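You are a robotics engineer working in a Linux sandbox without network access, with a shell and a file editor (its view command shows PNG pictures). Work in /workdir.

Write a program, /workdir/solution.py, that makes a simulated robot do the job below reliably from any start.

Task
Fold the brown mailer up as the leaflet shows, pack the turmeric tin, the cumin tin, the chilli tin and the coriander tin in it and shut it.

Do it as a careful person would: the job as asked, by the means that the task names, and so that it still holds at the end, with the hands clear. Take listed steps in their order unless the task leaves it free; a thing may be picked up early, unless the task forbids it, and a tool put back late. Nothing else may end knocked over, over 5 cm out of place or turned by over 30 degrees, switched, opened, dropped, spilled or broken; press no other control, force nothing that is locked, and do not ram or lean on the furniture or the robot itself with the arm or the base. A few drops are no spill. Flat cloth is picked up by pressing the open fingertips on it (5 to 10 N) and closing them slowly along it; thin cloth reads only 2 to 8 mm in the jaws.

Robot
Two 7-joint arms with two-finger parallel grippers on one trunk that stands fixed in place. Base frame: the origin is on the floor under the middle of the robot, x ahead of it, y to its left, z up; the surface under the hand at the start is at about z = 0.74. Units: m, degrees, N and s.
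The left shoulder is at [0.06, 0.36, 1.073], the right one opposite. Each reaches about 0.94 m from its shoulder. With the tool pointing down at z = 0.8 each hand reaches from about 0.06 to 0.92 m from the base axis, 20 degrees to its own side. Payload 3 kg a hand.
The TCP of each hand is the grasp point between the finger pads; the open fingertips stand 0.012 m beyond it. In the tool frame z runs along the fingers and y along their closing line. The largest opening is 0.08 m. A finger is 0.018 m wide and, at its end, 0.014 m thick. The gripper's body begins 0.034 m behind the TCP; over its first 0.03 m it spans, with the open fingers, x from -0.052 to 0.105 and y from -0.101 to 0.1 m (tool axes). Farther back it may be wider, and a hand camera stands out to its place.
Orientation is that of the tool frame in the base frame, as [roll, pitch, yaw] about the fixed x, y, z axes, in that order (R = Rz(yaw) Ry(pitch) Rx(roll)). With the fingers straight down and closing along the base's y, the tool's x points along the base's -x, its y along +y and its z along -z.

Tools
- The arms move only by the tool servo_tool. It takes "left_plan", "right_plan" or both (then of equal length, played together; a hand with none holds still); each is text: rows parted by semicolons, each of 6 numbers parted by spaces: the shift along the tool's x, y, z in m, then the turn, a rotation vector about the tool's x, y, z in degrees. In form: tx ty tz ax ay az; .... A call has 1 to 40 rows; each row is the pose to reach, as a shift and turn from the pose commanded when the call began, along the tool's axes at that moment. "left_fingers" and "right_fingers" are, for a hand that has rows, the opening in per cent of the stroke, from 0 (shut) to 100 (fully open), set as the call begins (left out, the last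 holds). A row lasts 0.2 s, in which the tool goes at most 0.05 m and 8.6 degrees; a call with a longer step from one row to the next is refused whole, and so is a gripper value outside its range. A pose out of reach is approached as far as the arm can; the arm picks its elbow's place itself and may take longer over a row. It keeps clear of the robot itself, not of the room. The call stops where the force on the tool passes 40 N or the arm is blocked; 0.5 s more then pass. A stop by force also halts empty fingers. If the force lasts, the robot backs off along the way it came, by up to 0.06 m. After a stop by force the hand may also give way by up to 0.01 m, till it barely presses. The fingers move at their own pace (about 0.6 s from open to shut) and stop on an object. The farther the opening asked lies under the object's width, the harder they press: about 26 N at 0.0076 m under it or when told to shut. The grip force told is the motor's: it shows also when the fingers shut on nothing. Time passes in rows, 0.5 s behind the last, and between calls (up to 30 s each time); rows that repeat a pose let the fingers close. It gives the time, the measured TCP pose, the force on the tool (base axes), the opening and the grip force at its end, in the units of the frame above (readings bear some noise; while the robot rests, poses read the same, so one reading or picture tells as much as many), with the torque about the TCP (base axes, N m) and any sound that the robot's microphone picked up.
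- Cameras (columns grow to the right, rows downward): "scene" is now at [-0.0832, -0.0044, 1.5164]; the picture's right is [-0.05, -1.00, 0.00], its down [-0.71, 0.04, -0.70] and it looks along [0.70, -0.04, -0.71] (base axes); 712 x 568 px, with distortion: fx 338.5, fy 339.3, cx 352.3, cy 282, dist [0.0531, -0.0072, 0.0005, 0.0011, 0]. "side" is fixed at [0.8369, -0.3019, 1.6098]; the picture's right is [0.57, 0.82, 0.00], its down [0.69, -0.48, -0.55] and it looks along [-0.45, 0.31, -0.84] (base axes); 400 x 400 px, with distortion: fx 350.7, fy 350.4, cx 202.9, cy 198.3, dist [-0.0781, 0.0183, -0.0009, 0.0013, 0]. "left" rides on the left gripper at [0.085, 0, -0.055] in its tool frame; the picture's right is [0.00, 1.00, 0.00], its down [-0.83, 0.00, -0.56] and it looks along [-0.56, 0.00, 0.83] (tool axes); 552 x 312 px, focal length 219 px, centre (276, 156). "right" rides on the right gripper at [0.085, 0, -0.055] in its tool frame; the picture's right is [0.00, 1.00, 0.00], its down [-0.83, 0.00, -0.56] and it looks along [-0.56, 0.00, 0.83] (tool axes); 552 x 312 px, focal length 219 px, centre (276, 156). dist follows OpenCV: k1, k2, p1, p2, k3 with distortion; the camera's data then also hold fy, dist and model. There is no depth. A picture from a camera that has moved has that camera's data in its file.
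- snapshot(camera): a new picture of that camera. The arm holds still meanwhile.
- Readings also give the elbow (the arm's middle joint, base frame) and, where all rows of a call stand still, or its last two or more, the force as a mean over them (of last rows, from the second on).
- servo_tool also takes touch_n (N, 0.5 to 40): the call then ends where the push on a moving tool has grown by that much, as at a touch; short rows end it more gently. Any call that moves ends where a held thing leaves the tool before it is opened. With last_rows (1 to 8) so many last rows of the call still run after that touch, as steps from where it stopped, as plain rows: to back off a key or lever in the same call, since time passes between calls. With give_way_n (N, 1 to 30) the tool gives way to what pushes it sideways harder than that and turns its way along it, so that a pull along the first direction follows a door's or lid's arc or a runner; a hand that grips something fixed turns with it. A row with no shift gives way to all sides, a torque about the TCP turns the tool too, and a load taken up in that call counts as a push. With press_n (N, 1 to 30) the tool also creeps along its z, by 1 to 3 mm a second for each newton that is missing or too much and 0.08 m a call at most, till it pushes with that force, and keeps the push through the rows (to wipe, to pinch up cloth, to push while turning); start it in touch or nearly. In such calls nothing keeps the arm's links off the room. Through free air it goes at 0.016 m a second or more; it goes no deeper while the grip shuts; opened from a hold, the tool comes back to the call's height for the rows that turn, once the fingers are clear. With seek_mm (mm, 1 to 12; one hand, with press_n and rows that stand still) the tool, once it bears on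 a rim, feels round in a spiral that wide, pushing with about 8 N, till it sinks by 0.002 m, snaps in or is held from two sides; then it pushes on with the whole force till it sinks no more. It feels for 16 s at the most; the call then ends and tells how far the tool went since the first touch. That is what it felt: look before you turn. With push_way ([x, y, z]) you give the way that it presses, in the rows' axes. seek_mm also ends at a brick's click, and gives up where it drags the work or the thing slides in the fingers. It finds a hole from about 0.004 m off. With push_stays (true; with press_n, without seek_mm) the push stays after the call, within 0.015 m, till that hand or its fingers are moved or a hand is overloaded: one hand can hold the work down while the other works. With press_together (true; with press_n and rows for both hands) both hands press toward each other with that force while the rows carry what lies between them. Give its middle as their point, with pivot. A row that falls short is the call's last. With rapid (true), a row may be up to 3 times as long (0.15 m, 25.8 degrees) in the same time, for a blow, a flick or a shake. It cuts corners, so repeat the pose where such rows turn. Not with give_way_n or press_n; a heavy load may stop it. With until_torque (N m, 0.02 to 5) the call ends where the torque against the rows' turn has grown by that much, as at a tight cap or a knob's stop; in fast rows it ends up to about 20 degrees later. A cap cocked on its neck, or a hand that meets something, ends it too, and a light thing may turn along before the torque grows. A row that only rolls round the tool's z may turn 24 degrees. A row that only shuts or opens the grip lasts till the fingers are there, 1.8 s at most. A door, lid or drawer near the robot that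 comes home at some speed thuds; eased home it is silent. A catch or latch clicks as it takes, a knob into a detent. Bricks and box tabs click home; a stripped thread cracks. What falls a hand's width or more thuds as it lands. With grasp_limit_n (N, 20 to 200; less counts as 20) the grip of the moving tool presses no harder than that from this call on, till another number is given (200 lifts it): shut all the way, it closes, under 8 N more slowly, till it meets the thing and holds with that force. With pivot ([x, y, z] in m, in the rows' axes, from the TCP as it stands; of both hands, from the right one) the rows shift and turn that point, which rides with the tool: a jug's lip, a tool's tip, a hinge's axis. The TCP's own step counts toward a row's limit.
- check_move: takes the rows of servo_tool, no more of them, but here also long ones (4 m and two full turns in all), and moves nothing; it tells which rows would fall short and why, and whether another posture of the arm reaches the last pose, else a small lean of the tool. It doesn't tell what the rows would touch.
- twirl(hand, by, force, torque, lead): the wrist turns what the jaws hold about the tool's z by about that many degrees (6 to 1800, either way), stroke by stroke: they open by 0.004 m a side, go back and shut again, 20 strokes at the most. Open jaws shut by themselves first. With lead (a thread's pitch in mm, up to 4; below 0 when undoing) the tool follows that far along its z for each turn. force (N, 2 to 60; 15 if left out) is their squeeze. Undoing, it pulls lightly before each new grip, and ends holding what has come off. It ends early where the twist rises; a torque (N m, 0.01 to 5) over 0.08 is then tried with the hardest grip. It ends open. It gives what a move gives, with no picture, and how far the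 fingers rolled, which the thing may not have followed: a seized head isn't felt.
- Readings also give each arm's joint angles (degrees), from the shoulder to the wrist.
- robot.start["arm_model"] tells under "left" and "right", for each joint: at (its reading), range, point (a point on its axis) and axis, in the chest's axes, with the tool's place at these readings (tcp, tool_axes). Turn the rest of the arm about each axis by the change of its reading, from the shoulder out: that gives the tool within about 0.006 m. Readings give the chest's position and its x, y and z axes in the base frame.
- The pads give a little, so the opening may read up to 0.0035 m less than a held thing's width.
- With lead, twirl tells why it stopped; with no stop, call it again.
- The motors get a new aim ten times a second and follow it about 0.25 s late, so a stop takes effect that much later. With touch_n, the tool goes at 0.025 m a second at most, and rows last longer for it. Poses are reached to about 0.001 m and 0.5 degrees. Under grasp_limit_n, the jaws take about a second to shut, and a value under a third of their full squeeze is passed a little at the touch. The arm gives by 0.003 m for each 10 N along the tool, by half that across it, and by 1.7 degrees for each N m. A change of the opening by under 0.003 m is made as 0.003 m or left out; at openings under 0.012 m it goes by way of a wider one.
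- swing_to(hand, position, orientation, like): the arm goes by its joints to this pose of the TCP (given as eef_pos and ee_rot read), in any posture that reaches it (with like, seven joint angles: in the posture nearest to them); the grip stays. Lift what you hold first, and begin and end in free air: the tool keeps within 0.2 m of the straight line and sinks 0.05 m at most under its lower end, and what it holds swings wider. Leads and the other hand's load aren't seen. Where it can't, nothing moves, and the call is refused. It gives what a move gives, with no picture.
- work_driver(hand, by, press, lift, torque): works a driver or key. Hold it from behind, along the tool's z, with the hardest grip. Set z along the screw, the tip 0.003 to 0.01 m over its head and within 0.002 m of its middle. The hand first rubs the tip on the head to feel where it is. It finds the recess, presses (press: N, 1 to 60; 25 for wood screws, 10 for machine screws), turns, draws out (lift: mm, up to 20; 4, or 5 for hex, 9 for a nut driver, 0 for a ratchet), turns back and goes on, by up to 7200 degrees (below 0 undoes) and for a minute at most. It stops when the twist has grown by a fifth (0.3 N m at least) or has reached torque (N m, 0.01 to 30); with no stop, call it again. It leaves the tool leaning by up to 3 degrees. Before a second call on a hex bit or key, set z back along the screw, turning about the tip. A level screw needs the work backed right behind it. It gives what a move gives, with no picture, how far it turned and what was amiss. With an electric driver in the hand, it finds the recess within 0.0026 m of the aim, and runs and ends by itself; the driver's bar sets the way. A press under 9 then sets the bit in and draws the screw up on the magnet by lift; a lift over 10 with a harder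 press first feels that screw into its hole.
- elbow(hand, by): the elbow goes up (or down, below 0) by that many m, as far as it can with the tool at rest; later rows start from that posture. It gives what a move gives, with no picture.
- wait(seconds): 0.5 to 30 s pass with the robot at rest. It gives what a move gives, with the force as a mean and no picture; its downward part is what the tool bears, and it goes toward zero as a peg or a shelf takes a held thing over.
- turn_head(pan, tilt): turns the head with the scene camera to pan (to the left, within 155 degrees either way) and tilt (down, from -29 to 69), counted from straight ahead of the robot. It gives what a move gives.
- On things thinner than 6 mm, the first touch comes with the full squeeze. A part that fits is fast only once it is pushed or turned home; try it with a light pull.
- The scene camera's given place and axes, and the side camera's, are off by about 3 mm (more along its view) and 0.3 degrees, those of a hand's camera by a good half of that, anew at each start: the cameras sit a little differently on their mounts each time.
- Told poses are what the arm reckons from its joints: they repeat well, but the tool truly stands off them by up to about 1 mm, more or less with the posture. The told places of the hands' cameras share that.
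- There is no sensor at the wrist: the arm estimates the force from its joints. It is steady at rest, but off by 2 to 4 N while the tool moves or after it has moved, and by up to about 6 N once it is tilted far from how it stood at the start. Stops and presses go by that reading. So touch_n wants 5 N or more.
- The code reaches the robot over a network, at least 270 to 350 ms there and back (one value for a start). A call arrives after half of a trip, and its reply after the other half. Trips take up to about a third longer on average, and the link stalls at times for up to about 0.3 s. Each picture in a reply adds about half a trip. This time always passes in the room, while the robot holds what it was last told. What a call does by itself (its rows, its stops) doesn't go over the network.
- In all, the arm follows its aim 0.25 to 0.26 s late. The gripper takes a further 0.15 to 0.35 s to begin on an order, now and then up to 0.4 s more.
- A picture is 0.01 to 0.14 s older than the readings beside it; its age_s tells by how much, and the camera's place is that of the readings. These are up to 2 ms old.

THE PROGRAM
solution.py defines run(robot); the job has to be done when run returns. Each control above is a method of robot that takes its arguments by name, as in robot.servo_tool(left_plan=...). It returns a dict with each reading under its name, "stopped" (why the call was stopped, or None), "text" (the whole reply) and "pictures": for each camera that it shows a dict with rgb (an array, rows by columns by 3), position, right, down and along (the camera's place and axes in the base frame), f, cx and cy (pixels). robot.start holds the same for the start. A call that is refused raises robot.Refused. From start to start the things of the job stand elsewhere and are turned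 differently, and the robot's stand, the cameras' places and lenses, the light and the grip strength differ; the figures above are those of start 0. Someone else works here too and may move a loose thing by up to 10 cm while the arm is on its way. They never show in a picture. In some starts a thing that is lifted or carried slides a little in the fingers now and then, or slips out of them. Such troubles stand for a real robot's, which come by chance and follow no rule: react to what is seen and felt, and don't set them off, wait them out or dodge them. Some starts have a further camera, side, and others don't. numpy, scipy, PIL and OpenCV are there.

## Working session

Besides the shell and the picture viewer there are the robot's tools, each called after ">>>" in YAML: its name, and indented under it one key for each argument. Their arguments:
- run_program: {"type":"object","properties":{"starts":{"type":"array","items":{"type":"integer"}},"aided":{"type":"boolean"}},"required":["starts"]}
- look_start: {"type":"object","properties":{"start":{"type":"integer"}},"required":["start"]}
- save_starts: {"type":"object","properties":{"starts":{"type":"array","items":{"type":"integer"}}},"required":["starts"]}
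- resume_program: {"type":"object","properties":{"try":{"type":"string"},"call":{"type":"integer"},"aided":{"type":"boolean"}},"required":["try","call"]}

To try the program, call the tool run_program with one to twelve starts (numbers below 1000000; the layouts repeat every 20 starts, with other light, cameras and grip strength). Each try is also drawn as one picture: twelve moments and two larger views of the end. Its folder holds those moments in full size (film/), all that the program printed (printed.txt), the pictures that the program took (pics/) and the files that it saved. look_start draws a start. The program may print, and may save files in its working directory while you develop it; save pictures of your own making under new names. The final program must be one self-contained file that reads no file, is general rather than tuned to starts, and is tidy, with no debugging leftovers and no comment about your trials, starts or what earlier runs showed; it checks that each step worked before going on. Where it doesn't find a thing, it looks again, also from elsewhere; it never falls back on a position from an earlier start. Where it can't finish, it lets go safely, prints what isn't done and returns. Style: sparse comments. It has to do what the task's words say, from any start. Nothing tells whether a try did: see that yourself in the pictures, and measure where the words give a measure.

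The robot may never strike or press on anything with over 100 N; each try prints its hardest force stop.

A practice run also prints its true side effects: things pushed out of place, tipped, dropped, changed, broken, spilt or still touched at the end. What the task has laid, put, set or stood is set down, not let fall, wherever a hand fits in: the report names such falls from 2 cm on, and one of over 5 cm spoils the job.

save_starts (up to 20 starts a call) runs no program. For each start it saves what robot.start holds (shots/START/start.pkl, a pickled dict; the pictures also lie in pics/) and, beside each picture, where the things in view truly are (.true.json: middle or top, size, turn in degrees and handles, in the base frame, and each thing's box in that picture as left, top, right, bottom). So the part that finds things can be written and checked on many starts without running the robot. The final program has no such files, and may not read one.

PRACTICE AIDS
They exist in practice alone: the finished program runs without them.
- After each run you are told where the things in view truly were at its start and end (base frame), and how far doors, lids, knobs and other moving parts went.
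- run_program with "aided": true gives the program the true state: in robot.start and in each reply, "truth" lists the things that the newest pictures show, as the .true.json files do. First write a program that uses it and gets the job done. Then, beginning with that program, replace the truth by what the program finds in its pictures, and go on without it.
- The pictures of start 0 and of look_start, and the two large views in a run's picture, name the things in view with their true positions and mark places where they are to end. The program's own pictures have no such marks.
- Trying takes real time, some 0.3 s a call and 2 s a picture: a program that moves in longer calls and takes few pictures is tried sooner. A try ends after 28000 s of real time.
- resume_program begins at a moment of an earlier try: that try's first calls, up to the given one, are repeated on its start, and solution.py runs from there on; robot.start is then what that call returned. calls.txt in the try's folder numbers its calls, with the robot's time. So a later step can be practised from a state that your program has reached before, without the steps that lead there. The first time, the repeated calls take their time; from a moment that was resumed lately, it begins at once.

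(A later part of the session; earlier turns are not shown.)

```bash
cd /workdir && cat src/b_sight.py && sed -n 1,330p src/c_steps.py
```

```text
class Sight(Arms):
    """Keeps track of the mailer, the tins and the table."""

    def __init__(self, robot):
        super().__init__(robot)
        self.state = {**dict.fromkeys(PANELS, 0.0), 'x': 460, 'y': 0, 'yaw': 0}
        self.loose, self.usual = [], 0.4
        self.tins, self.fallen = {}, []

    def view(self, s=None):
        if s is None:
            return View('scene', self.snapshot('scene'))
        return View(NAME[s], self.snapshot(NAME[s]), self.width(s))

    def views(self):
        return [self.view(), self.view(L), self.view(R)]

    def accept(self, state):
        self.state, self.box = state, on_table(state['x'], state['y'], state['yaw'])

    def survey(self, vantages):
        """Finds the flat blank. Seen with the hands turned three ways, it also shows how the cameras sit."""
        seen, overview = [], [View('scene', self.robot.start['pictures']['scene']), self.view()]
        for vantage in 3 * vantages:
            self.move({s: self.at(s, *vantage[:3], yaw=vantage[3], frame=WORLD) for s in NAME}, grip={L: 0, R: 0})
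            views = self.views()
            state = fit(views, self.state)
            if not seen or support(views, state) < 0.7 * self.usual:
                state = search(views, self.state, 200, 60)
            if np.hypot(state['x'] - self.state['x'], state['y'] - self.state['y']) > 10:
                seen = []
            self.state, self.usual = state, support(views, state)
            seen += views * bool(self.usual > 0.15)
            if len(seen) == 3 * len(vantages):
                break
        else:
            raise Trouble('the mailer was not found')
        mounts = {(camera, i): (3 if i < 3 else 0.3) * share for i in range(6)
                  for camera, share in (('scene', 1), ('left', 0.55), ('right', 0.55))}
        state = {**state, **dict.fromkeys(mounts, 0.0)}
        self.accept(refine(seen, state, {**PLACE, **mounts}, (3, 3, 2.5, 2, 1.5, 1.2, 1, 0.9, 0.9, 0.9)))
        self.usual = support(seen, self.state)
        self.edge, self.foot, self.leaflet, self.wall = find_table(overview, self.state)
        if not 390 < self.foot - self.edge < 600:
            raise Trouble('the table and the leaflet were not made out')

    def look(self, expected=()):
        """Measures the mailer; expected gives the angles that the creases just worked should have."""
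        views, expected = self.views(), dict(expected)
        self.loose = [k for k in PANELS if k in self.loose or k in expected]
        guess = {**self.state, **expected, 'x': self.box[0, 3], 'y': self.box[1, 3], 'yaw': heading(self.box)}
        found = [fit(views, guess, self.loose, expected)]
        if support(views, found[0]) < 0.77 * self.usual:
            found += [fit(views, place, self.loose, self.loose) for place in (guess, search(views, guess, 120, 30))]
        state = max(found, key=lambda place: support(views, place))
        share = support(views, state) / self.usual
        if share < 0.6:
            raise Trouble('the mailer is not where it should be')
        self.usual *= (1 + share) / 2 if share > 0.77 else 1
        self.accept(state)
        return views

    def moved(self):
        before = self.box
        self.look()
        change = inv(before) @ self.box
        return norm(change[:2, 3]) > 6 or abs(heading(change)) > 3

    def spot_tins(self, views, any_way_up=False):
        bounds = (self.edge + 5, self.foot + 120), (self.wall + 25, 450)
        labels = find_labels(views, self.state, *bounds)
        lumps = find_lumps(views, self.state, *bounds) if any_way_up else []
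        lumps = [p for p in lumps if all(norm(p - label) > 33 for label in labels)]
        found = [(p, i >= len(labels)) for i, p in enumerate(labels + lumps)
                 if p[0] < self.foot - 10 or not self.leaflet[0] < p[1] < self.leaflet[1]][:4]
        tints = np.reshape([tint(views, self.state, place) for place, _ in found], (-1, 4))
        found = {TINS[k]: found[i] for k, i in zip(*linear_sum_assignment(-tints.T))}
        self.tins = {name: place for name, (place, _) in found.items()}
        self.fallen = [name for name, (_, fallen) in found.items() if fallen]
        return len(self.tins) == len(TINS)

    def tin_below(self, s, place):
        labels = find_labels([self.view(s)], self.state, *((c - 26, c + 26) for c in place))
        return next((p for p in labels if norm(p - place) < 15), None)

    def obstacles(self, but):
        """Points on the leaflet, what stands behind it, the room's wall, the mailer and all tins but one."""
        t, z = (g.ravel() for g in np.meshgrid(np.arange(-215, 216, 10), np.arange(0, 240, 14)))
        x, y = self.tins[but]
        points = [np.c_[self.foot + 0.4 * z, np.mean(self.leaflet) + t, TABLE + z],
                  np.c_[self.foot + 142 + 0.22 * z, y + t, TABLE + z],
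                  np.c_[x + t, self.wall + 0 * t, TABLE + z], piece_points(self.state)[:, 0]]
        turn = np.arange(0, 360, 20)
        for name, place in self.tins.items():
            radius, height = (24, 40) if name in self.fallen else (20, 26)
            if name != but:
                points.append(np.c_[place + radius * np.c_[cos(turn), sin(turn)], 0 * turn + TABLE + height])
        points = np.concatenate(points)
        return points[points[:, 2] > TABLE + 8]


HINGE = np.array([54.3, 56.2])
LID = 104.5
SLOTS_FOR_TINS = ((25, 30), (-20, 30), (25, -30), (-20, -30))
HAND = np.array([[(-20, -101, -100), (20, 101, -34)], [(-52, -15, -78), (-20, 15, -42)],
                 [(20, -19, -95), (112, 19, -46)], [(-44, -44, -230), (44, 44, -100)]])


def ray(angle):
    """In (u, z): the way of a panel that has turned this far from upright toward the front."""
    return np.array([-sin(angle), cos(angle)])


def face(angle):
    """In (u, z): the normal of that panel's outer face."""
    return np.array([cos(angle), sin(angle)])


def clearance(pose, width, points, loaded=False):
    """The least gap between the points and the hand, with or without a tin in it."""
    fingers = [[(-9, y - 7, -34), (9, y + 7, TIP)] for y in (-width / 2 - 7, width / 2 + 7)]
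    low, high = np.r_[HAND, fingers + loaded * [[(-20, -16, 0), (20, 16, 28)]]].transpose(1, 0, 2)
    local = (points - pose[:3, 3]) @ pose[:3, :3]
    local = local[(abs(local[:, :2]) < 130).all(1), None]
    beyond = np.maximum(low - local, local - high)
    return (norm(np.maximum(beyond, 0), axis=2) + np.minimum(beyond.max(2), 0)).min(initial=15)


class Job(Sight):
    """The steps of the job. s is the hand at work and -s the other one."""

    def __init__(self, robot):
        super().__init__(robot)
        self.grasp, self.locked, self.left_posture = None, [], ELBOW_OUT

    def aside(self, s, yaw=45, height=130):
        self.go(s, self.over(s, self.at(s, 520, 270, height, yaw=yaw, frame=WORLD), height), 200)

    def rest(self, s):
        goal = self.at(s, 520, 280, 150, yaw=45, frame=WORLD)
        if not np.allclose(goal, self.aim[s], atol=0.01):
            self.go(s, [self.over(s, goal, 110)[0], goal], 220, turn=42)
        self.settle(s, self.left_posture if s == L else ELBOW_UP)

    def rest_both(self):
        for s in NAME:
            self.rest(s)

    def press(self, s, u, v, cross, grip, **lean):
        """Holds a flat panel down."""
        self.go(s, self.over(s, self.at(s, u, v, 8, **lean), cross), 200, grip)
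        self.go(s, self.at(s, u, v, 4, **lean), 10)
        self.go(s, self.at(s, u, v, -4, **lean), 3)

    # Tins

    def tin_pose(self, s, place, z, lean, yaw=0):
        return self.at(s, 0, 0, z, back=lean, frame=on_table(*place, -s * yaw))

    def in_box(self, place):
        return (inv(self.box) @ [*place, TABLE, 1])[:2]

    def boxed(self, place):
        return self.state['left outer wall'] > 60 and (abs(self.in_box(place)) < [45, 78]).all()

    def stowed(self, place):
        """Whether a tin is in the box and leaves room for the wings and the tuck flap."""
        return self.boxed(place) and self.in_box(place)[0] > -27 and abs(self.in_box(place)[1]) < 52

    def parked(self, place):
        return 275 < abs(place[1]) < 410 and self.foot - 105 < place[0] < self.foot - 30

    def find_tins(self):
        views = self.look()
        for x, y, yaw in ((440, 310, 10), (440, 200, 70), (460, 200, 120)):
            if self.spot_tins(views):
                break
            self.move({s: self.at(s, x, y, 240, yaw=yaw, frame=WORLD) for s in NAME})
            views += self.views()
        else:
            self.spot_tins(views, any_way_up=True)
        if len(views) > 3:
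            self.rest_both()

    def plan_grab(self, s, name, leans):
        """The lean, the yaw, the opening and the way in that leave the hand the most room."""
        place, points = self.tins[name], self.obstacles(name)
        shoulder = np.array([60, s * 360, 1073])
        easy = np.interp(norm(place - shoulder[:2]), [300, 550], [8, -10])
        choices = product(leans, range(-90, 121, 15), (55, 100, 240), (70, 60) if name in self.fallen else (62, 48))
        choices = sorted((abs(yaw - 20) / 40 + abs(lean - easy) / 6 + height / 50 - width / 5, lean, yaw, height, width)
                         for lean, yaw, height, width in choices)
        best, plan = -8, None
        for cost, lean, yaw, height, width in choices:
            if 15 - cost <= best:
                break
            way = [self.tin_pose(s, p, z, lean, yaw) for p, z in (((520, s * 280), height), (place, height), (place, 55))]
            grip = self.tin_pose(s, place, 15.4, lean, yaw)
            passed = [rigid(a[:3, 3] + t * (b - a)[:3, 3], a[:3, :3])
                      for a, b in zip(way, way[1:]) for t in (0.4, 0.6, 0.8, 0.9, 1)]
            room = min(clearance(pose, width, points) for pose in passed + [grip])
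            stretch = max(792, *(norm((pose @ [0, 0, -210, 1])[:3] - shoulder) for pose in (way[1], grip))) - 792
            if room > -3 and room - cost - 2 * stretch > best:
                best, plan = room - cost - 2 * stretch, (lean, yaw, width, way)
        if plan is None:
            raise Trouble(f'the hand has no room at the {name} tin')
        return plan

    def grab(self, s, name, leans):
        """Takes hold of a tin. Gives the hand's lean, or None if it has come back empty."""
        lean, yaw, width, way = self.plan_grab(s, name, leans)
        self.go(s, self.over(s, way[0], 150)[1:], 150, width)
        if self.tins[name][0] > self.foot or self.tins[name][1] < self.wall + 125:
            self.go(s, way[1:], 25, touch_n=14)
        else:
            self.go(s, way[1:], 110)
        place = self.tins[name] if name in self.fallen else self.tin_below(s, self.tins[name])
        if place is not None:
            self.go(s, self.tin_pose(s, place, 45, lean, yaw), 40)
            if self.go(s, self.tin_pose(s, place, 15.4, lean, yaw), 18, soft=True):
                self.jaws(s, 0)
                if 22 < self.width(s) < width - 5:
                    return lean
                self.jaws(s, width)
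        self.go(s, way[::-1], 80)
        return None

    def route(self, s, name, goal):
        """A short, clear and low way for the held tin, to just above the goal."""
        start, points = self.aim[s], self.obstacles(name)
        turns = [start[:2, 3], *product(np.arange(440, self.foot - 50, 60), s * np.arange(200, 381, 60))]
        ways = [[raised(pose, lift) for pose in (start, rigid([*turn, start[2, 3]], start[:3, :3]), goal)]
                + [raised(goal, 7)] for lift in (7, 38, 85, 225) for turn in turns]
        best, chosen = -np.inf, None
        for way in ways:
            rows = self.rows(s, way, 100, 40)
            cost = len(rows) / 5 + (way[0] - start)[2, 3] / 30
            if 15 - cost > best:
                room = sorted(clearance(pose, 39, points, True) for pose in rows)
                worth = (room[0] + np.mean(room[:5])) / 2 + 5 * min(room[0], 0) - cost
                best, chosen = (worth, way) if worth > best else (best, chosen)
        return chosen

    def bring(self, s, way):
        return self.go(s, way, 100, soft=True) and self.width(s) > 22

    def set_down(self, s, floor=0, limit=np.inf):
        """Lowers a held tin till it stands, and lets go unless that is higher than the limit."""
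        if self.width(s) > 22:
            self.go(s, raised(self.aim[s], floor + 14.7 - self.tip_height(s)), 10, soft=True, touch_n=8)
        down = self.width(s) > 22 and self.tip_height(s) < limit
        if down:
            self.jaws(s, self.width(s) + 6.4, 3)
        return down

    def park(self, name):
        """Sets a tin in a far corner, clear of the blank and the hands."""
        s = L if self.tins[name][1] > 0 else R
        others = [p for k, p in self.tins.items() if k != name]
        spots = [np.array([self.foot - x, s * y]) for x in (60, 90) for y in range(290, 400, 10)]
        spot = max(spots, key=lambda q: min([norm(q - p) for p in others] + [78]))
        lean = self.grab(s, name, (8, 0, -10, -20))
        if lean is not None:
            self.bring(s, self.route(s, name, self.tin_pose(s, spot, 15.4, lean)))
            self.set_down(s, 0)
            self.go(s, raised(self.aim[s], 35), 80)
        self.rest(s)

    def park_tins(self):
        for _ in range(12):
            self.find_tins()
            todo = [k for k, p in self.tins.items() if not self.parked(p)]
            if not todo:
                return
            self.park(max(todo, key=lambda k: self.tins[k][0]))
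        raise Trouble('the tins could not be moved aside')

    def slide_tin(self, s, name, slot):
        """Draws a tin that has fallen into the box to its place, by the fingertips on its top."""
        def at(place, z):
            return self.at(s, np.clip(place[0], -30, 5), s * np.clip(place[1], -56, 56), z, back=-10)

        place = self.in_box(self.tins[name])
        self.go(s, [at((-25, place[1]), 90), at((-20, place[1]), 62)], 110, 0)
        touched = not self.go(s, [at(place, 46), at(place, 25)], 10, soft=True, touch_n=6)
        z = self.tip_height(s) - 1.5
        return touched and self.go(s, [at(place, z), at(slot, z)], 20, soft=True)

    def pack(self, name, slot):
        def at(u, z):
            return self.at(s, u, s * slot[1], z, back=-10)

        s = L if self.tins[name][1] > 0 else R
        outside = self.at(s, -25, 215, 82, back=-10)
        # The upright lid keeps the hand from the rear row, so those tins are pushed there.
        u = min(5, slot[0])
        if self.boxed(self.tins[name]):
            self.go(s, outside)
            placed = self.slide_tin(s, name, (u, slot[1]))
        elif self.grab(s, name, (-10,)) is None:
            return
        else:
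            placed = self.bring(s, self.route(s, name, raised(outside, -66.6))) and not self.moved()
            placed = placed and self.bring(s, [outside, at(-22, 82), at(min(u, -15), 52), at(u, 45)])
            placed = placed and self.set_down(s, 2 * HALF, 32)
        if placed and u < slot[0]:
            self.go(s, [at(u, 46), at(-28, 46)], 40)
            self.jaws(s, 0)
            if self.go(s, at(-28, 19), 18, soft=True, touch_n=10):
                self.go(s, at(-4, 19), 25, soft=True)
        if (abs(self.in_box(self.aim[s][:2, 3])) < [75, 150]).all():
            self.go(s, [raised(self.aim[s], 15), self.shifted(s, -10, 0, 82 - self.tip_height(s)), outside], 110)
        if not placed:
            self.set_down(s, 0)

    def pack_tins(self):
        slid = []
        for _ in range(16):
            self.rest_both()
            self.find_tins()
            todo, free = dict(self.tins), list(SLOTS_FOR_TINS)
            for slot in SLOTS_FOR_TINS:
                there = [k for k, p in todo.items() if norm(self.in_box(p) - slot) < 11 + 5 * slid.count(k) ** 2]
                if there and (25, slot[1]) not in set(free) - {slot}:
                    del todo[there[0]]
                    free.remove(slot)
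            if not todo or all(map(self.stowed, self.tins.values())):
                return
            name = max(todo, key=lambda k: (self.boxed(todo[k]), k not in self.fallen, -abs(todo[k][1])))
            slid += [name] * bool(self.boxed(todo[name]))
            if self.parked(todo[name]) or self.boxed(todo[name]):
                self.pack(name, max(free, key=lambda slot: slot[1] * self.in_box(todo[name])[1]))
            else:
                self.park(name)

    # Front wall

    def drag_to_edge(self):
        """Slides the blank till its front wall overhangs the table."""
        goal = on_table(self.edge + 88.5, 60, -3)
        for _ in range(10):
            start = self.box
            change = inv(start) @ goal
            x, y = (goal - start)[:2, 3]
            if abs(x) < 6 and abs(y) < 20 and abs(heading(change)) < 3:
                return
            travel = {s: (change @ [0, s * 122, 0, 1])[:2] - [0, s * 122] for s in NAME}
            # The card follows only three quarters of the fingers' way.
            share = min(1, 70 / max(map(norm, travel.values()))) / 0.74
            spots = {s: [15, s * 122] - 0.13 * share * travel[s] for s in NAME}

            def at(s, z, done=0):
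                frame = start @ rigid(change[:3, 3] * done, rot('z', heading(change) * done))
                return self.at(s, spots[s][0], s * spots[s][1], z, back=8, yaw=80, tip=(0, 14), frame=frame)

            self.move({s: self.over(s, at(s, 60), 70) for s in NAME}, 200, grip={L: 0, R: 0})
            if self.moved():
                continue
            self.move({s: at(s, 9) for s in NAME}, 80)
            self.move({s: at(s, 4) for s in NAME}, 10)
            self.move({s: at(s, 0) for s in NAME}, 3)
            self.move({s: [at(s, 0, t) for t in np.linspace(0, share, 5)[1:]] for s in NAME}, 35, soft=True)
            self.move({s: raised(self.aim[s], 70) for s in NAME})
            self.look()
        raise Trouble('the blank could not be slid to the edge')

    def raise_front(self):
        def ramp(u, z, lean=30):
            return self.at(R, u, 68, z, back=-lean, yaw=180, tip=(9, 0))

        def arc(a, r, du=0, dz=0):
            return ramp(-54 - r * cos(a) - HALF * sin(a) + du, HALF + r * sin(a) - HALF * cos(a) + dz)

        self.drag_to_edge()
        self.aside(L, 130, 70)
        self.aside(R, 150, 100)
        self.go(R, [self.at(R, -60, 68, 80, yaw=180), ramp(-115, 30)], 200, 0)
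        self.go(R, ramp(-110, -10), 60)
        self.press(L, 25, 55, 60, 80, back=22, yaw=180, tip=(9, 0))
        self.go(R, ramp(-102, -10), 10)
        self.go(R, [arc(a, 54.5, 6.5 + min(a, 20) / 10, -10) for a in range(0, 51, 5)], 25)
        # Every crease is folded well past its place and held, since card springs back.
        self.go(R, [arc(a, 42) for a in range(62, 141, 6)], 40)
        self.go(R, [arc(145, 42), arc(151, 42)], 10)
        self.wait(25)
        self.go(R, [arc(a, 42) for a in range(139, 40, -12)] + [ramp(-115, 40), ramp(-115, 75, 10)], 80)
        self.aside(L, 90, 90)
        self.go(R, self.at(R, -20, 108, 120, yaw=150), 200)
        self.aside(R, 90)
        self.look({'front wall': 85, 'left front ear': -7, 'right front ear': -7})
        self.rest_both()

    def held(self, tilt=0, wall=90, dz=0):
        """The pose of the hand on the front wall, with the base tipped up about its rear crease."""
        s, v, out = self.grasp
        crease = rigid([54 - 108 * cos(tilt), 0, HALF + 108 * sin(tilt) + dz], rot('y', wall + tilt - 90))
        return self.at(s, 0, v, 36.7, out=out, yaw=90, frame=self.held_frame @ crease)

    def take_front(self, s, v=60, out=12):
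        self.grasp, self.held_frame = (s, v, out), self.box
        self.slack = self.state['front wall']
        goal = self.held(wall=self.slack + 1)
        near = self.shifted(s, u=-10, pose=goal)
        self.go(s, self.over(s, self.shifted(s, u=-35, z=40, pose=near), 90)[:2] + [raised(near, 40)], 150, 40)
        if self.moved():
            raise Trouble('the mailer has been moved')
        self.go(s, near, 80)
        self.go(s, goal, 40, 22)
        self.jaws(s, 0)
        if not 1.5 < self.width(s) < 5:
            raise Trouble('the front wall is not in the jaws')
        self.go(s, self.held(dz=0.3), turn=20)
        self.state['front wall'] = 90

    def carry(self, x, y):
        self.box, self.held_frame = on_table(x, y), on_table(x, y) @ inv(self.box) @ self.held_frame
        self.go(self.grasp[0], self.held(dz=0.5), 60, turn=25)
        self.look()
        if self.width(self.grasp[0]) < 1.5 or norm(self.box[:2, 3] - [x, y]) > 12:
            raise Trouble('the front wall has slipped in the jaws')

    def let_go(self):
        s = self.grasp[0]
        self.go(s, self.held(wall=88, dz=0.3), turn=25)
        self.go(s, self.shifted(s, u=-8), 15, 36)
        self.go(s, [self.shifted(s, z=45), self.shifted(s, u=-35, z=50)])
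        self.grasp, self.state['front wall'] = None, self.slack

    def hold_front(self, s):
```

```bash
cd /workdir && sed -n 331,740p src/c_steps.py
```

```text
        if self.grasp and self.grasp[0] == s:
            return
        if self.grasp:
            self.let_go()
        self.rest_both()
        self.look()
        self.take_front(s)
        self.carry(min(500, self.foot - 192), 0)

    # Back wall

    def bend_back(self):
        """Tips the base up against the pinned back wall, so that the lid then stands off the table."""
        self.aside(L, 150, 90)
        self.press(L, 70, 62, 60, 0, back=15, out=10, yaw=180, tip=(9, 14))
        self.go(R, [self.held(a, max(84, 90 - a)) for a in range(5, 55, 5)], 50)
        self.wait(10)
        self.go(R, [self.held(a, 86) for a in range(49, 29, -5)], 50)
        self.go(L, [self.shifted(L, z=40), self.shifted(L, 20, 140, 100)], 120)
        self.go(R, [self.held(a, max(86, 90 - a)) for a in range(25, -1, -5)], 50)

    def push_back(self):
        def behind(a, du=0):
            lean = np.interp(a, [25, 55], [12, 0])
            if a < 90:
                u, z = 54 + 208.5 * cos(a) + HALF - 20.5 * sin(lean), 208.5 * sin(a) - 20.5 * cos(lean)
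            else:
                u, z = 54 + 188 * cos(a) + HALF * sin(a), HALF + 188 * sin(a) - HALF * cos(a)
            return self.at(R, u + du, 30, z, back=lean, tip=(9, 0))

        start = behind(14, 7)
        self.go(R, [self.at(R, 100, 150, 190, yaw=45), self.at(R, 268, 30, 160)], 200)
        self.go(R, [self.shifted(R, 6, 0, 40, start), start], 100, 0)
        self.go(R, [behind(a, -1) for a in range(14, 50, 4)], 40)
        self.go(R, [behind(a) for a in (*range(52, 93, 4), *range(100, 149, 4))], 80)
        self.wait(30)
        self.go(R, [behind(a) for a in range(140, 75, -8)], 120)
        self.go(R, [self.at(R, 125, 30, 190), self.at(R, 100, 250, 230, yaw=45)], 200)

    def raise_back(self):
        self.take_front(R, 65, 0)
        if self.state['back wall'] < 15:
            self.carry(min(500, self.foot - 275), -40)
            self.bend_back()
            self.look({'back wall': 22})
        x = np.clip(self.foot - 345, 342, 465)
        self.carry(x, np.interp(x, [342, 465], [-15, -70]))
        self.press(L, 0, 194, 70, 50, yaw=90)
        self.let_go()
        for _ in range(2):
            self.push_back()
            self.look({'back wall': 80, 'lid': 3})
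            if self.state['back wall'] > 60:
                break
        self.go(L, self.shifted(L, z=90))

    # Ears

    def touching(self, s, point, normal, **lean):
        """The pose in which the shut fingertips touch a panel at a point of its mid-plane."""
        axes = self.at(s, 0, 0, 0, frame=WORLD, **lean)[:3, :3]
        x, y, _ = abs(axes.T @ (normal * [1, s, 1]))
        return self.at(s, *(point + normal * (9 * x + 14 * y + HALF)), **lean)

    def on_ear(self, s, end, a, wall, reach, z, **lean):
        turn = rot('y', end * (90 - wall))
        point = [54 * end, 0, HALF] + turn @ [-end * reach * sin(a), 89 + reach * cos(a), z]
        return self.touching(s, point, turn @ [end * cos(a), sin(a), 0], **lean)

    def fold_front_ear(self, s):
        def at(a):
            return self.on_ear(s, -1, a, 90, 32, 30, out=12, yaw=-20)

        self.go(s, self.over(s, at(-26), 90), 200, 0)
        self.go(s, [at(a) for a in range(-10, 161, 10)], 50, hold=5)
        self.go(s, [at(135), raised(at(135), 60)], 100)

    def fold_back_ear(self, s):
        def at(a):
            out, back, yaw, z, reach, wall = (np.interp(a, (-14, 10, 45, 85, 125), row) for row in (
                (44, 44, 43, 28, 28), (5, 2, -6, -12, -11), (60, 62, 76, 70, 48),
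                (33, 32, 30, 33, 27), (44, 44, 44, 44, 37), (79, 81, 83, 81, 77)))
            return self.on_ear(s, 1, a, wall, reach, z, out=out, back=back, yaw=yaw)

        # Leaning back, the holding hand props the lid.
        self.go(-s, self.held(wall=99), turn=20)
        self.go(s, [self.shifted(s, 0, 45, 30, at(-14)), at(-14)], 120, 0)
        self.go(s, [at(a) for a in range(-5, 126, 10)], 50)
        self.wait(10)
        self.go(s, [at(105), at(90), self.shifted(s, 0, 60, 30, at(90))], 100)
        self.go(-s, self.held(), turn=20)
        self.go(s, self.shifted(s, v=60, z=60))

    def fold_ear(self, s, end):
        self.hold_front(-s)
        if end == 'front':
            self.fold_front_ear(s)
        else:
            self.fold_back_ear(s)
        self.rest(s)
        self.look({f'{NAME[s]} {end} ear': 86 if end == 'front' else 74})

    # Side walls

    @staticmethod
    def curl(a, reach):
        """(v, z) on the inner wall, rolled this far over the top of the upright outer wall."""
        return (93 - 6 * sin(a / 2) - reach * sin(a) + HALF * cos(a),
                56.3 + 6 * cos(a / 2) + reach * cos(a) + HALF * sin(a))

    def squeeze_side(self, s, stages):
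        for a, out in stages:
            v, z = self.curl(a, 38)
            width = (96 - v) / cos(out)
            self.go(s, self.at(s, -8, v, max(z, 22), out=out, tip=(0, -width / 2)), 40, width)

    def roll_side(self, s):
        def under(v, z):
            return self.at(s, -34, v, z, out=30, yaw=90, tip=(-9, 0))

        def arc(a):
            yaw, r = np.interp(a, [45, 75], [90, 45]), np.interp(a, [10, 50], [105, 94])
            v, z = 93 + r * cos(a) + HALF * sin(a), HALF + r * sin(a) - HALF * cos(a)
            edge = 9 * sin(yaw) + 14 * cos(yaw)
            return self.at(s, -34, v + edge * cos(30), z - edge * sin(30), out=30, yaw=yaw)

        def inner_finger(v, z, offset, out=25):
            return self.at(s, -8, v, z, out=out, tip=(0, -offset))

        def tipped(share):
            return self.held(22 * share, 90 - 2.75 * share)

        # Tipping the box lifts the flat side, and lowering it lays the side on a finger.
        self.go(s, self.over(s, under(225, 25), 100), 200, 0)
        self.go(-s, [tipped(t) for t in (0.2, 0.4, 0.6, 0.8, 1)], 50)
        self.go(s, [under(222, 13), under(201, 13)], 40)
        shares = 0.8, 0.6, 0.4, 0.2, 0
        self.move({-s: [tipped(t) for t in shares], s: [under(198 + 3 * t, 16 - 3 * t) for t in shares]}, 50)
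        self.go(-s, self.held(dz=-3), 10)
        self.go(s, [arc(a) for a in range(10, 81, 5)], 40)
        self.go(s, inner_finger(98, 86, 14), 40, turn=30)
        self.go(s, inner_finger(*self.curl(35, 42), 50), 20, 72, hold=3)
        self.go(s, [inner_finger(*self.curl(60, 42), 50), inner_finger(*self.curl(80, 36), 36)], 40)
        self.go(s, inner_finger(*self.curl(90, 38), 29, 20), 40, 58)
        self.squeeze_side(s, ((100, 16), (115, 10)))

    def on_lid(self, s, a):
        return self.at(s, 69.3 + 180 * cos(a), 60, 180 * sin(a), out=12, yaw=90)

    def prop_lid(self, s):
        """Leaves the front wall and pushes the back wall upright, so that its ear lies low."""
        self.jaws(s, 30, 2)
        self.grasp = None
        self.go(s, [self.shifted(s, z=45)] + [self.at(s, u, v, 235, out=12, yaw=90)
                                              for u, v in ((-54, 70), (150, 60))], 200)
        self.go(s, self.at(s, 145, 60, 175, out=12, yaw=90), 120, 0)
        self.go(s, [self.on_lid(s, a) for a in np.linspace(70, 96, 6)], 50)

    def leave_lid(self, s):
        self.go(s, [self.on_lid(s, 75), self.at(s, 140, 200, 200, out=12, yaw=90)], 120)

    def lock_side(self, s):
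        """Pinches the double wall, then presses its top with the palm till the tabs click."""
        def at(z, roll=0):
            return self.at(s, -8, 90.5 + 20 * sin(roll), z, out=-roll)

        def rock(depths, done):
            for depth in depths:
                z = (self.tip_height(s) if self.width(s) < 10 else min(self.tip_height(s), 13.5)) - depth
                self.go(s, [at(z, roll) for roll in (0, 3, 0.5, 2.5)], 10, turn=6, soft=True)
                if done():
                    return True
            self.go(s, at(self.tip_height(s)), 10)
            return False

        def clicked():
            return self.clicks > 0

        self.squeeze_side(s, ((130, 3), (145, 0), (160, 0)))
        self.clicks = 0
        for _ in range(6):
            self.go(s, at(19), 20)
            for _ in range(6):
                self.jaws(s, 0, 5)
                if self.width(s) < 10.5 or clicked():
                    break
                self.go(s, [at(21, -3), at(21, 3), at(19)], 10, turn=10)
                if self.width(s) < 10.5 or clicked():
                    break
                self.jaws(s, self.width(s) + 4, 2)
            if self.width(s) < 10.5:
                rock([7, 9, 10], lambda: clicked() or self.tip_height(s) < 15)
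                self.go(s, at(self.tip_height(s) + 0.5), 10)
            if clicked():
                break
            self.jaws(s, 13.8, 3)
            self.jaws(s, 10.3, 8)
            rock([7, 10, 12, 12, 13, 13], lambda: clicked() or self.width(s) > 11.6)
            if clicked():
                break
            self.go(s, at(self.tip_height(s)), 10)
            self.jaws(s, 16, 3)
        self.go(s, at(self.tip_height(s)), 10)
        self.jaws(s, 16)
        home = rock([8, 11, 12.5], lambda: self.tip_height(s) < 11.6)
        self.go(s, at(21), 40, 30, hold=4)
        self.go(s, self.shifted(s, z=70))
        return home or clicked()

    def fold_side(self, s):
        self.hold_front(-s)
        self.roll_side(s)
        if self.locked:
            self.let_go()
            self.rest(-s)
        else:
            self.prop_lid(-s)
        home = self.lock_side(s)
        if not self.locked:
            self.leave_lid(-s)
        self.rest_both()
        square = {f'{NAME[s]} {part}': angle for part, angle in (
            ('front ear', 89.5), ('back ear', 89.5), ('outer wall', 89.5), ('wall top', 91), ('inner wall', 89))}
        square.update({'front wall': 89.5, 'back wall': 90.5})
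        self.state.update(square)
        self.look({f'{NAME[s]} outer wall': 89.5})
        if home and self.state[f'{NAME[s]} outer wall'] > 80:
            self.locked.append(s)
            self.state.update(square)
            self.loose = [k for k in self.loose if k not in square]

    # Wings, tuck flap and lid

    def on_wing(self, s, a, offset):
        u, v = HINGE[0] - 1 - 34 * sin(a) + HALF * cos(a), 82.2 + 34 * cos(a) + HALF * sin(a)
        return self.at(s, u, v, 122, out=75, yaw=90, tip=(0, -offset))

    def take_tuck(self, s):
        def at(z):
            return self.at(s, HINGE[0] - 1, -25, z, yaw=90)

        self.go(s, [self.at(s, 0, 200, 225, yaw=80), at(225)], 200, 70)
        if self.moved():
            raise Trouble('the mailer has been moved')
        self.go(s, at(188), 60)
        self.jaws(s, 0, 5)
        if not 1.5 < self.width(s) < 5:
            raise Trouble('the tuck flap is not in the jaws')

    def fold_wing(self, s):
        """Rolls the wing onto the lid, with the rear finger behind the lid."""
        start = self.on_wing(s, -20, 44)
        self.go(s, [self.at(s, 20, 270, 150, out=35, yaw=80), self.shifted(s, 0, 50, 15, start), start], 150, 60)
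        self.go(s, [self.on_wing(s, a, 44) for a in range(0, 61, 15)]
                + [self.on_wing(s, a, 30) for a in (85, 100, 115)], 50)
        for a in (130, 147, 165):
            width = 34 * sin(a) + 4.5
            self.go(s, self.on_wing(s, a, width / 2), 40, width, hold=1)

    def leave_wing(self, s):
        self.go(s, self.on_wing(s, 135, 25), 40, 50)
        self.go(s, [self.on_wing(s, 110, 25), self.on_wing(s, 80, 25), self.at(s, 30, 190, 135, out=70, yaw=90),
                    self.at(s, 20, 270, 170, out=20, yaw=60)], 120)

    def crease_tuck(self, s):
        def at(a, offset, reach):
            u, z = HINGE + [-1, LID] + reach * ray(a) + HALF * face(a)
            return self.at(s, u, -25, z, yaw=90, tip=(0, offset))

        self.jaws(s, 80, 3)
        self.go(s, [at(a, 40, 35) for a in range(0, 91, 15)] + [at(a, 54, 32) for a in (95, 106, 118)], 45)
        self.go(s, [at(85, 54, 32), raised(at(118, 54, 32), 70)], 100)

    def fold_flaps(self, s, tuck):
        """Folds a wing while the other hand holds the tuck flap, and then that flap if asked."""
        self.take_tuck(-s)
        self.fold_wing(s)
        expected = {NAME[s] + ' lid wing': 90}
        if tuck:
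            self.go(s, self.at(s, HINGE[0] - 2.3, 52, 122, out=75, yaw=90), 20, 0, hold=5)
            if not 4.5 < self.width(s) < 16:
                raise Trouble('the wing is not in the jaws')
            self.crease_tuck(-s)
            self.rest(-s)
            expected = {NAME[s] + ' lid wing': 100, 'tuck flap': 54}
        self.leave_wing(s)
        if not tuck:
            self.jaws(-s, 40, 3)
            self.go(-s, raised(self.aim[-s], 45), 100)
            self.go(-s, self.at(-s, 0, 200, 225, yaw=80), 200)
        self.rest_both()
        self.look(expected)

    def pin_box(self, s):
        def at(z, v=97):
            return self.at(s, -10, v, z, out=35, yaw=90)

        self.go(s, [at(120, 190), at(64)], 150, 56)
        self.go(s, at(59), 10)
        self.go(s, at(47.5), 4)

    def ease_wing(self, s):
        """Hooks the wing that was pinched flat and draws it back square."""
        def at(a):
            u = HINGE[0] - 65 * sin(self.state['lid']) - 45 * sin(a)
            return self.at(s, u + 6, 73 + 45 * cos(a), 120, out=75, back=-35, yaw=90, tip=(0, 14))

        front = self.shifted(s, -30, 0, 0, at(118))
        self.go(s, [self.at(s, 0, 250, 150, out=45, yaw=80), self.shifted(s, 0, 70, 0, front), front], 150, 0)
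        self.go(s, [at(a) for a in (118, 104, 94, 86)], 25, hold=3)
        self.go(s, [at(98), self.shifted(s, -25, 0, 0, at(98))], 40)
        self.go(s, [self.shifted(s, 0, 70, 0, front), self.at(s, 0, 250, 170, out=45, yaw=80)])

    def shut_lid(self, s, gap=43.5, tuck=112):
        """Straddles the tuck's crease: the front finger bends the tuck in as the rear one drives the lid."""
        def on_top(a, reach, back):
            u, z = HINGE + reach * ray(a) + HALF * face(a)
            return self.at(s, u, -15, z, back=back, out=8, yaw=90, tip=(9, gap / 2))

        def straddle(a):
            back = np.interp(a, [0, 50, 72], [25, 0, -12])
            front = HALF * face(a) + gap * np.array([-cos(back), sin(back)]) - LID * ray(a)
            return on_top(a, (HALF - front @ face(a + tuck)) / (ray(a) @ face(a + tuck)), back)

        first = np.clip(self.state['lid'] - 3, 0, 55)
        start = straddle(first)
        way = [self.shifted(s, u, 0, z, start) for u, z in np.outer([75, 48, 25], ray(first / 2 - 5))]
        self.go(s, [self.at(s, 0, 200, 235, yaw=80), *way[:2]], 150, gap)
        self.go(s, way[2:] + [straddle(a) for a in np.linspace(first, 72, 19)], 30)
        self.go(s, [on_top(73, 70, -5), on_top(75, 82, -5)], 20, gap + 6)
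        self.go(s, [on_top(a, 82, -5) for a in (82, 87, 91.5)], 15)
        self.wait(20)
        self.go(s, raised(self.aim[s], 20), 15)
        self.go(s, raised(self.aim[s], 60))

    def shut(self):
        self.pin_box(R)
        if self.state['lid'] < 20 and self.state['left lid wing'] > 95:
            self.ease_wing(L)
            self.rest(L)
            self.look({'left lid wing': 90})
        self.shut_lid(L)
        self.go(R, self.shifted(R, v=30, z=50))
        self.rest_both()
        self.wait(5)
        self.state['tuck flap'] = 88
        self.look({'lid': 90})
        if self.state['lid'] < 75:
            self.look({'tuck flap': 55})

    # The whole job

    def withdraw(self):
        """Lets go and takes both hands away."""
        self.aim, self.grasp = {s: self.pose(s) for s in NAME}, None
        for s in NAME:
            self.go(s, self.aim[s], grip=min(80, self.width(s) + 20), hold=3, soft=True)
            clear = self.aim[s] @ rigid([0, 0, -45])
            self.go(s, [clear, raised(clear, max(0, TABLE + 240 - clear[2, 3]))], 60, soft=True)
            self.go(s, self.at(s, 450, 280, 240, yaw=45, frame=WORLD), soft=True)
        self.rest_both()

    def achieve(self, what, done, action, *arguments):
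        """Works at one step till it is seen to be done, starting afresh after trouble."""
        for _ in range(3):
            if done():
                break
            try:
                action(*arguments)
            except Trouble as trouble:
                print(f'Starting again on {what}: {trouble}')
                self.withdraw()
                self.look({k: self.state[k] for k in self.loose})
        if not done():
            raise Trouble(what)

    def folded(self, name, least):
        return lambda: self.state[name] > least

    def work(self):
        self.rest_both()
        self.survey([(460, 200, 130, 50), (460, 200, 130, 130), (500, 200, 130, -20)])
        self.rest_both()
        self.find_tins()
        self.achieve('clearing the table', lambda: all(map(self.parked, self.tins.values())), self.park_tins)
        self.achieve('the front wall', self.folded('front wall', 72), self.raise_front)
        self.achieve('the back wall', self.folded('back wall', 60), self.raise_back)
        for s, end in ((R, 'back'), (L, 'back'), (L, 'front'), (R, 'front')):
            ear = f'{NAME[s]} {end} ear'
            self.achieve('the ' + ear, self.folded(ear, 55), self.fold_ear, s, end)
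        for s in (R, L):
            self.achieve(f'the {NAME[s]} side wall', lambda: s in self.locked, self.fold_side, s)
        self.left_posture = ELBOW_UP
        self.achieve('packing the tins', lambda: sum(map(self.boxed, self.tins.values())) == 4, self.pack_tins)
        self.achieve('the right wing', self.folded('right lid wing', 70), self.fold_flaps, R, False)
        self.achieve('the left wing and the tuck flap', self.folded('tuck flap', 30), self.fold_flaps, L, True)
        self.achieve('shutting the lid', self.folded('lid', 84), self.shut)


def run(robot):
    job = Job(robot)
    try:
        job.work()
    except Trouble as trouble:
        print(f'Not done, with all that follows it: {trouble}')
        try:
            job.withdraw()
        except Trouble as blocked:
            print(f'The hands could not be taken away: {blocked}')
```

```bash
cd /workdir && cat src/z_dev.py && cat dev/b.py && cat dev/fp3.py && ls tries | tail -15
```

```text
# ---- dev layer ----
import json, sys, functools
LOG = open('log.txt', 'w'); REC = open('rec.jsonl', 'w'); JOI = open('joints.jsonl', 'w'); _print = print
def log(*a): _print(*a, file=LOG, flush=True)
def print(*a, **k):
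    _print(*a, **k)
    if not k: log('  PRINT', DEV['n'], *a)
np.set_printoptions(precision=1, suppress=True, linewidth=200)
SHORT = {'front wall': 'front', 'back wall': 'back', 'lid': 'lid', 'tuck flap': 'tuck'}
for _s in 'left', 'right':
    SHORT.update({f'{_s} {k}': _s[0] + v for k, v in {'front ear': 'fe', 'back ear': 'be', 'outer wall': 'ow', 'wall top': 'wt', 'inner wall': 'iw', 'lid wing': 'lw'}.items()})
TRUE = {k: 0. for k in SHORT.values()}; TRUE_TINS = {}; THINGS = {}; FRESH = {}; SHOWN = dict(TRUE); DEV = dict(n=0, pic=0, f=0, depth=0, fine=set(), box=None)
PIV = {'': (0, 0), 'left outer wall': (0, 93.24), 'right outer wall': (0, -93.24), 'front wall': (-54.2, 0), 'back wall': (54.2, 0)}
def note(o):
    now = {t['name'].replace('brown mailer', '').strip(): t for t in o.get('truth', [])}
    THINGS.update(now)
    for k, t in now.items():
        FRESH[k] = DEV['n']
        if k in SHORT: TRUE[SHORT[k]] = t['now']
        if k.endswith(' tin'):
            p = np.array(t['centre']) * 1000; TRUE_TINS[k[:-4]] = p
def true_box(job):
    if '' not in THINGS: return job.box
    t = THINGS['']; ks = [k for k in PIV if FRESH.get(k, -9) >= FRESH[''] - 3]
    a = np.array([PIV[k] for k in ks]) @ [1, 1j]; c = np.array([THINGS[k].get('pivot', t['centre'])[:2] for k in ks]) @ [1000, 1000j]
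    w = t['yaw'] + 90
    if len(ks) > 2: w = np.clip(np.degrees(np.angle(((c - c.mean()) * (a - a.mean()).conj()).sum())), w - .5, w + .5)
    p = c.mean() - np.exp(1j * np.radians(w)) * a.mean()
    return on_table(p.real, p.imag, w)
def xyw(F): return np.r_[F[:2, 3], heading(F)]
def changes():
    out = ' '.join(f'{k}={v:.0f}' + ('?' if FRESH.get([a for a in SHORT if SHORT[a] == k][0], 0) < DEV['n'] - 3 else '') for k, v in TRUE.items() if abs(v - SHOWN[k]) > 2.5)
    SHOWN.update({k: v for k, v in TRUE.items() if abs(v - SHOWN[k]) > 2.5}); return out
def where():
    f = sys._getframe(2); out = []
    while f:
        if f.f_code.co_name in STEPS or f.f_code.co_name in ('rock',): out.append(f'{f.f_code.co_name}+{f.f_lineno - f.f_code.co_firstlineno}')
        f = f.f_back
    return out
_call = Arms.call
def call(self, tool, **a):
    DEV['n'] += 1; o = _call(self, tool, **a); note(o); w = where()
    F = {s: np.array(self.reply[NAME[s] + '_force']) for s in NAME}; DEV['f'] = max(DEV['f'], *map(norm, F.values()))
    if tool == 'snapshot':
        DEV['pic'] += 1
        print(json.dumps(dict(pic=DEV['pic'], n=DEV['n'], cam=a['camera'], where=w, box=xyw(true_box(self)).tolist(), tilt=THINGS.get('', {}).get('tilt'), prior=xyw(self.box).tolist(), angle=TRUE, tins={k: v.tolist() for k, v in TRUE_TINS.items()},
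            reply={k: v for k, v in self.reply.items() if k.startswith(('left', 'right'))}), default=lambda x: np.array(x).tolist()), file=REC, flush=True)
    else: print(json.dumps(dict(n=DEV['n'], where=w, wall=getattr(self, 'wall', -530), **{k: v for k, v in self.reply.items() if k.startswith(('left', 'right'))}), default=lambda x: np.array(x).tolist()), file=JOI, flush=True)
    bad = o.get('stopped') or 'out of reach' in o['text']
    if tool != 'snapshot' and (bad or o.get('heard') or (w and any(x.split('+')[0] in DEV['fine'] for x in w))):
        hs = [s for s in NAME if NAME[s] + '_plan' in a]; tab = ''
        if any('lock_side' in x for x in w) and hs and THINGS:
            q = np.cumsum([TRUE[NAME[hs[0]][0] + k] for k in ('ow', 'wt', 'iw')])
            tab = 'tab %.1f %.1f tip %.1f' % (93.24 + np.dot([55.15, 6.7, 56.1], cos(q)), 1.3 + np.dot([55.15, 6.7, 56.1], sin(q)), self.tip_height(hs[0]))
        log(f'   [{DEV["n"]}]', w[0] if w else '', *[f'{NAME[s][0]} F{np.round(F[s]).astype(int)} w{self.width(s):.1f}' for s in hs], tab, changes(), (o['stopped'] or '')[:110], 'SHORT' if 'out of reach' in o['text'] else '', o.get('heard') or '')
    return o
Arms.call = call
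STEPS = 'survey grab park pack slide_tin drag_to_edge raise_front take_front carry let_go bend_back push_back raise_back fold_ear roll_side prop_lid leave_lid lock_side fold_side pack_tins take_tuck fold_wing leave_wing crease_tuck fold_flaps pin_box ease_wing shut_lid shut withdraw'.split()
QUIET = 'let_go leave_lid grab carry take_front prop_lid take_tuck pin_box leave_wing'.split()
def state(job):
    return {k: v for k, v in vars(job).items() if k not in ('robot', 'reply') and not callable(v)}
def traced(name, fn):
    @functools.wraps(fn)
    def inner(self, *a, **k):
        import pickle
        n0 = DEV['n']; pickle.dump((state(self), TRUE, TRUE_TINS), open(f'state{n0}.pkl', 'wb')); DEV['f'] = 0
        try: return fn(self, *a, **k)
        finally:
            e = xyw(inv(self.box) @ true_box(self)); c = changes(); off = abs(e).max() > 1.4 and FRESH.get('', 0) >= DEV['n'] - 3
            if name not in QUIET or c or off:
                log(f'{n0}', name, *[NAME[x][0] if isinstance(x, int) and not isinstance(x, bool) and x in NAME else x for x in a[:2] if not isinstance(x, (list, tuple, float))], f't{self.reply["time"]:.0f}', f'F{DEV["f"]:.0f}' if DEV['f'] > 20 else '', f'off{e}' if off else '', c)
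    return inner
for _n in STEPS:
    if hasattr(Job, _n): setattr(Job, _n, traced(_n, getattr(Job, _n)))
def resume(robot, blob, n):
    import pickle, base64
    st, tr, tt = pickle.loads(base64.b64decode(blob)); job = Job(robot); vars(job).update(st); TRUE.update(tr); SHOWN.update(tr); TRUE_TINS.update(tt); DEV['n'] = n; note(robot.start)
    return job
def finish(job):
    try: job.views()
    except Exception: pass
    log('END', xyw(true_box(job)), ' '.join(f'{k}={v:.0f}' for k, v in TRUE.items()), {k[:3]: np.round((inv(true_box(job)) @ [*p, 1])[:3]).astype(int).tolist() for k, p in TRUE_TINS.items()})
_look = Sight.look; ERR = {}
def look(self, expected=()):
    before = self.box; import time; t = time.process_time()
    try: return _look(self, expected)
    finally:
        e = xyw(inv(self.box) @ true_box(self)) * bool(THINGS); d = xyw(inv(before) @ self.box); t = time.process_time() - t
        a = [f'{SHORT[k]}:{self.state[k]:.0f}' + (f'/{TRUE[SHORT[k]]:.0f}' if THINGS else '') for k in SHORT if k in dict(expected) or THINGS and abs(self.state[k] - TRUE[SHORT[k]] - ERR.get(k, 0)) > 6 and FRESH.get(k, 0) > DEV['n'] - 3 and not ERR.update({k: self.state[k] - TRUE[SHORT[k]]})]
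        if a or abs(e).max() > 1.5 or t > 7 or abs(d).max() > 8 or self.usual < .35:
            log(f'<{DEV["n"]}', *a, f'err{e}' if abs(e).max() > 1.5 else '', f'moved{d}' if abs(d).max() > 8 else '', f'{t:.0f}s' if t > 7 else '', f's{self.usual:.2f}' if self.usual < .35 else '', '>')
Sight.look = look
_spot = Sight.spot_tins
def spot_tins(self, views, **kw):
    r = _spot(self, views, **kw); e = {k[:3]: round(norm(p - TRUE_TINS[k][:2])) for k, p in self.tins.items() if k in TRUE_TINS and norm(p - TRUE_TINS[k][:2]) > 4}
    if e or not r or self.fallen: log(f'<{DEV["n"]} tins', len(self.tins), e or '', *self.fallen, '>')
    return r
Sight.spot_tins = spot_tins
_work = Job.work
def work(self):
    note(self.reply)
    try: _work(self)
    except Trouble as t: log('TROUBLE', t); raise
    finally: finish(self)
Job.work = work
#!/usr/bin/env python3
"""b.py sight|final [fine=a,b] [RUN CALL  (body of the resumed main on stdin; j is the job)]"""
import sys,glob,base64,textwrap
a=sys.argv[1:]; mode=a.pop(0); rd=lambda f:open('/workdir/src/'+f).read()
src=rd('a_core.py')+rd('b_model.py')+rd('b_sight.py')+rd('c_steps.py')
if mode!='final':
    src+=rd('z_dev.py')
    if a and a[0].startswith('fine='): src+=f"DEV['fine']=set({a.pop(0)[5:].split(',')})\n"
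    if a:
        d=sorted(glob.glob(f'/workdir/runs/{a[0]}*'))[0]; blob=base64.b64encode(open(f'{d}/state{a[1]}.pkl','rb').read())
        src+=f"def run(robot):\n    j=resume(robot,{blob},{a[1]})\n    try:\n"+textwrap.indent(sys.stdin.read(),' '*8)+"    except Trouble as t: log('TROUBLE',t)\n    finish(j)\n"
compile(src,'s','exec'); open('/workdir/solution.py','w').write(src)
import pickle,numpy as np,itertools
D=pickle.load(open('/tmp/fp.pkl','rb'))
def run(p,base,ex,prior,show=False):
    res={}
    for k,t,true,angles,V in D:
        total=-np.minimum(abs(angles-angles[0]),30)/30*prior
        for T in V:
            sw=np.array([((m**p)@w,w.sum()) for m,c,w0,tk in T for w in [w0*c*(1-ex*tk)]]); s,w=sw.T
            total=total+s-w*base*s.sum()/(w.sum()+1)
        res.setdefault((k,t),[]).append(round(angles[total.argmax()]-true))
    if show:
        for k in dict.fromkeys(k for k,t in res): print(k,'before',*res[k,0],'after',*res[k,1])
    return [sum(abs(x)>16 for (k,t),v in res.items() if t==tt for x in v) for tt in(0,1)]
if __name__=='__main__':
  for p in (1,4,10,25):
    print(p,*[f'{b},{ex},{pr}:{run(p,b,ex,pr)}'.replace(' ','') for b,ex,pr in itertools.product((1,1.3),(0,1),(1,3))])ls: cannot access 'tries': No such file or directory
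```

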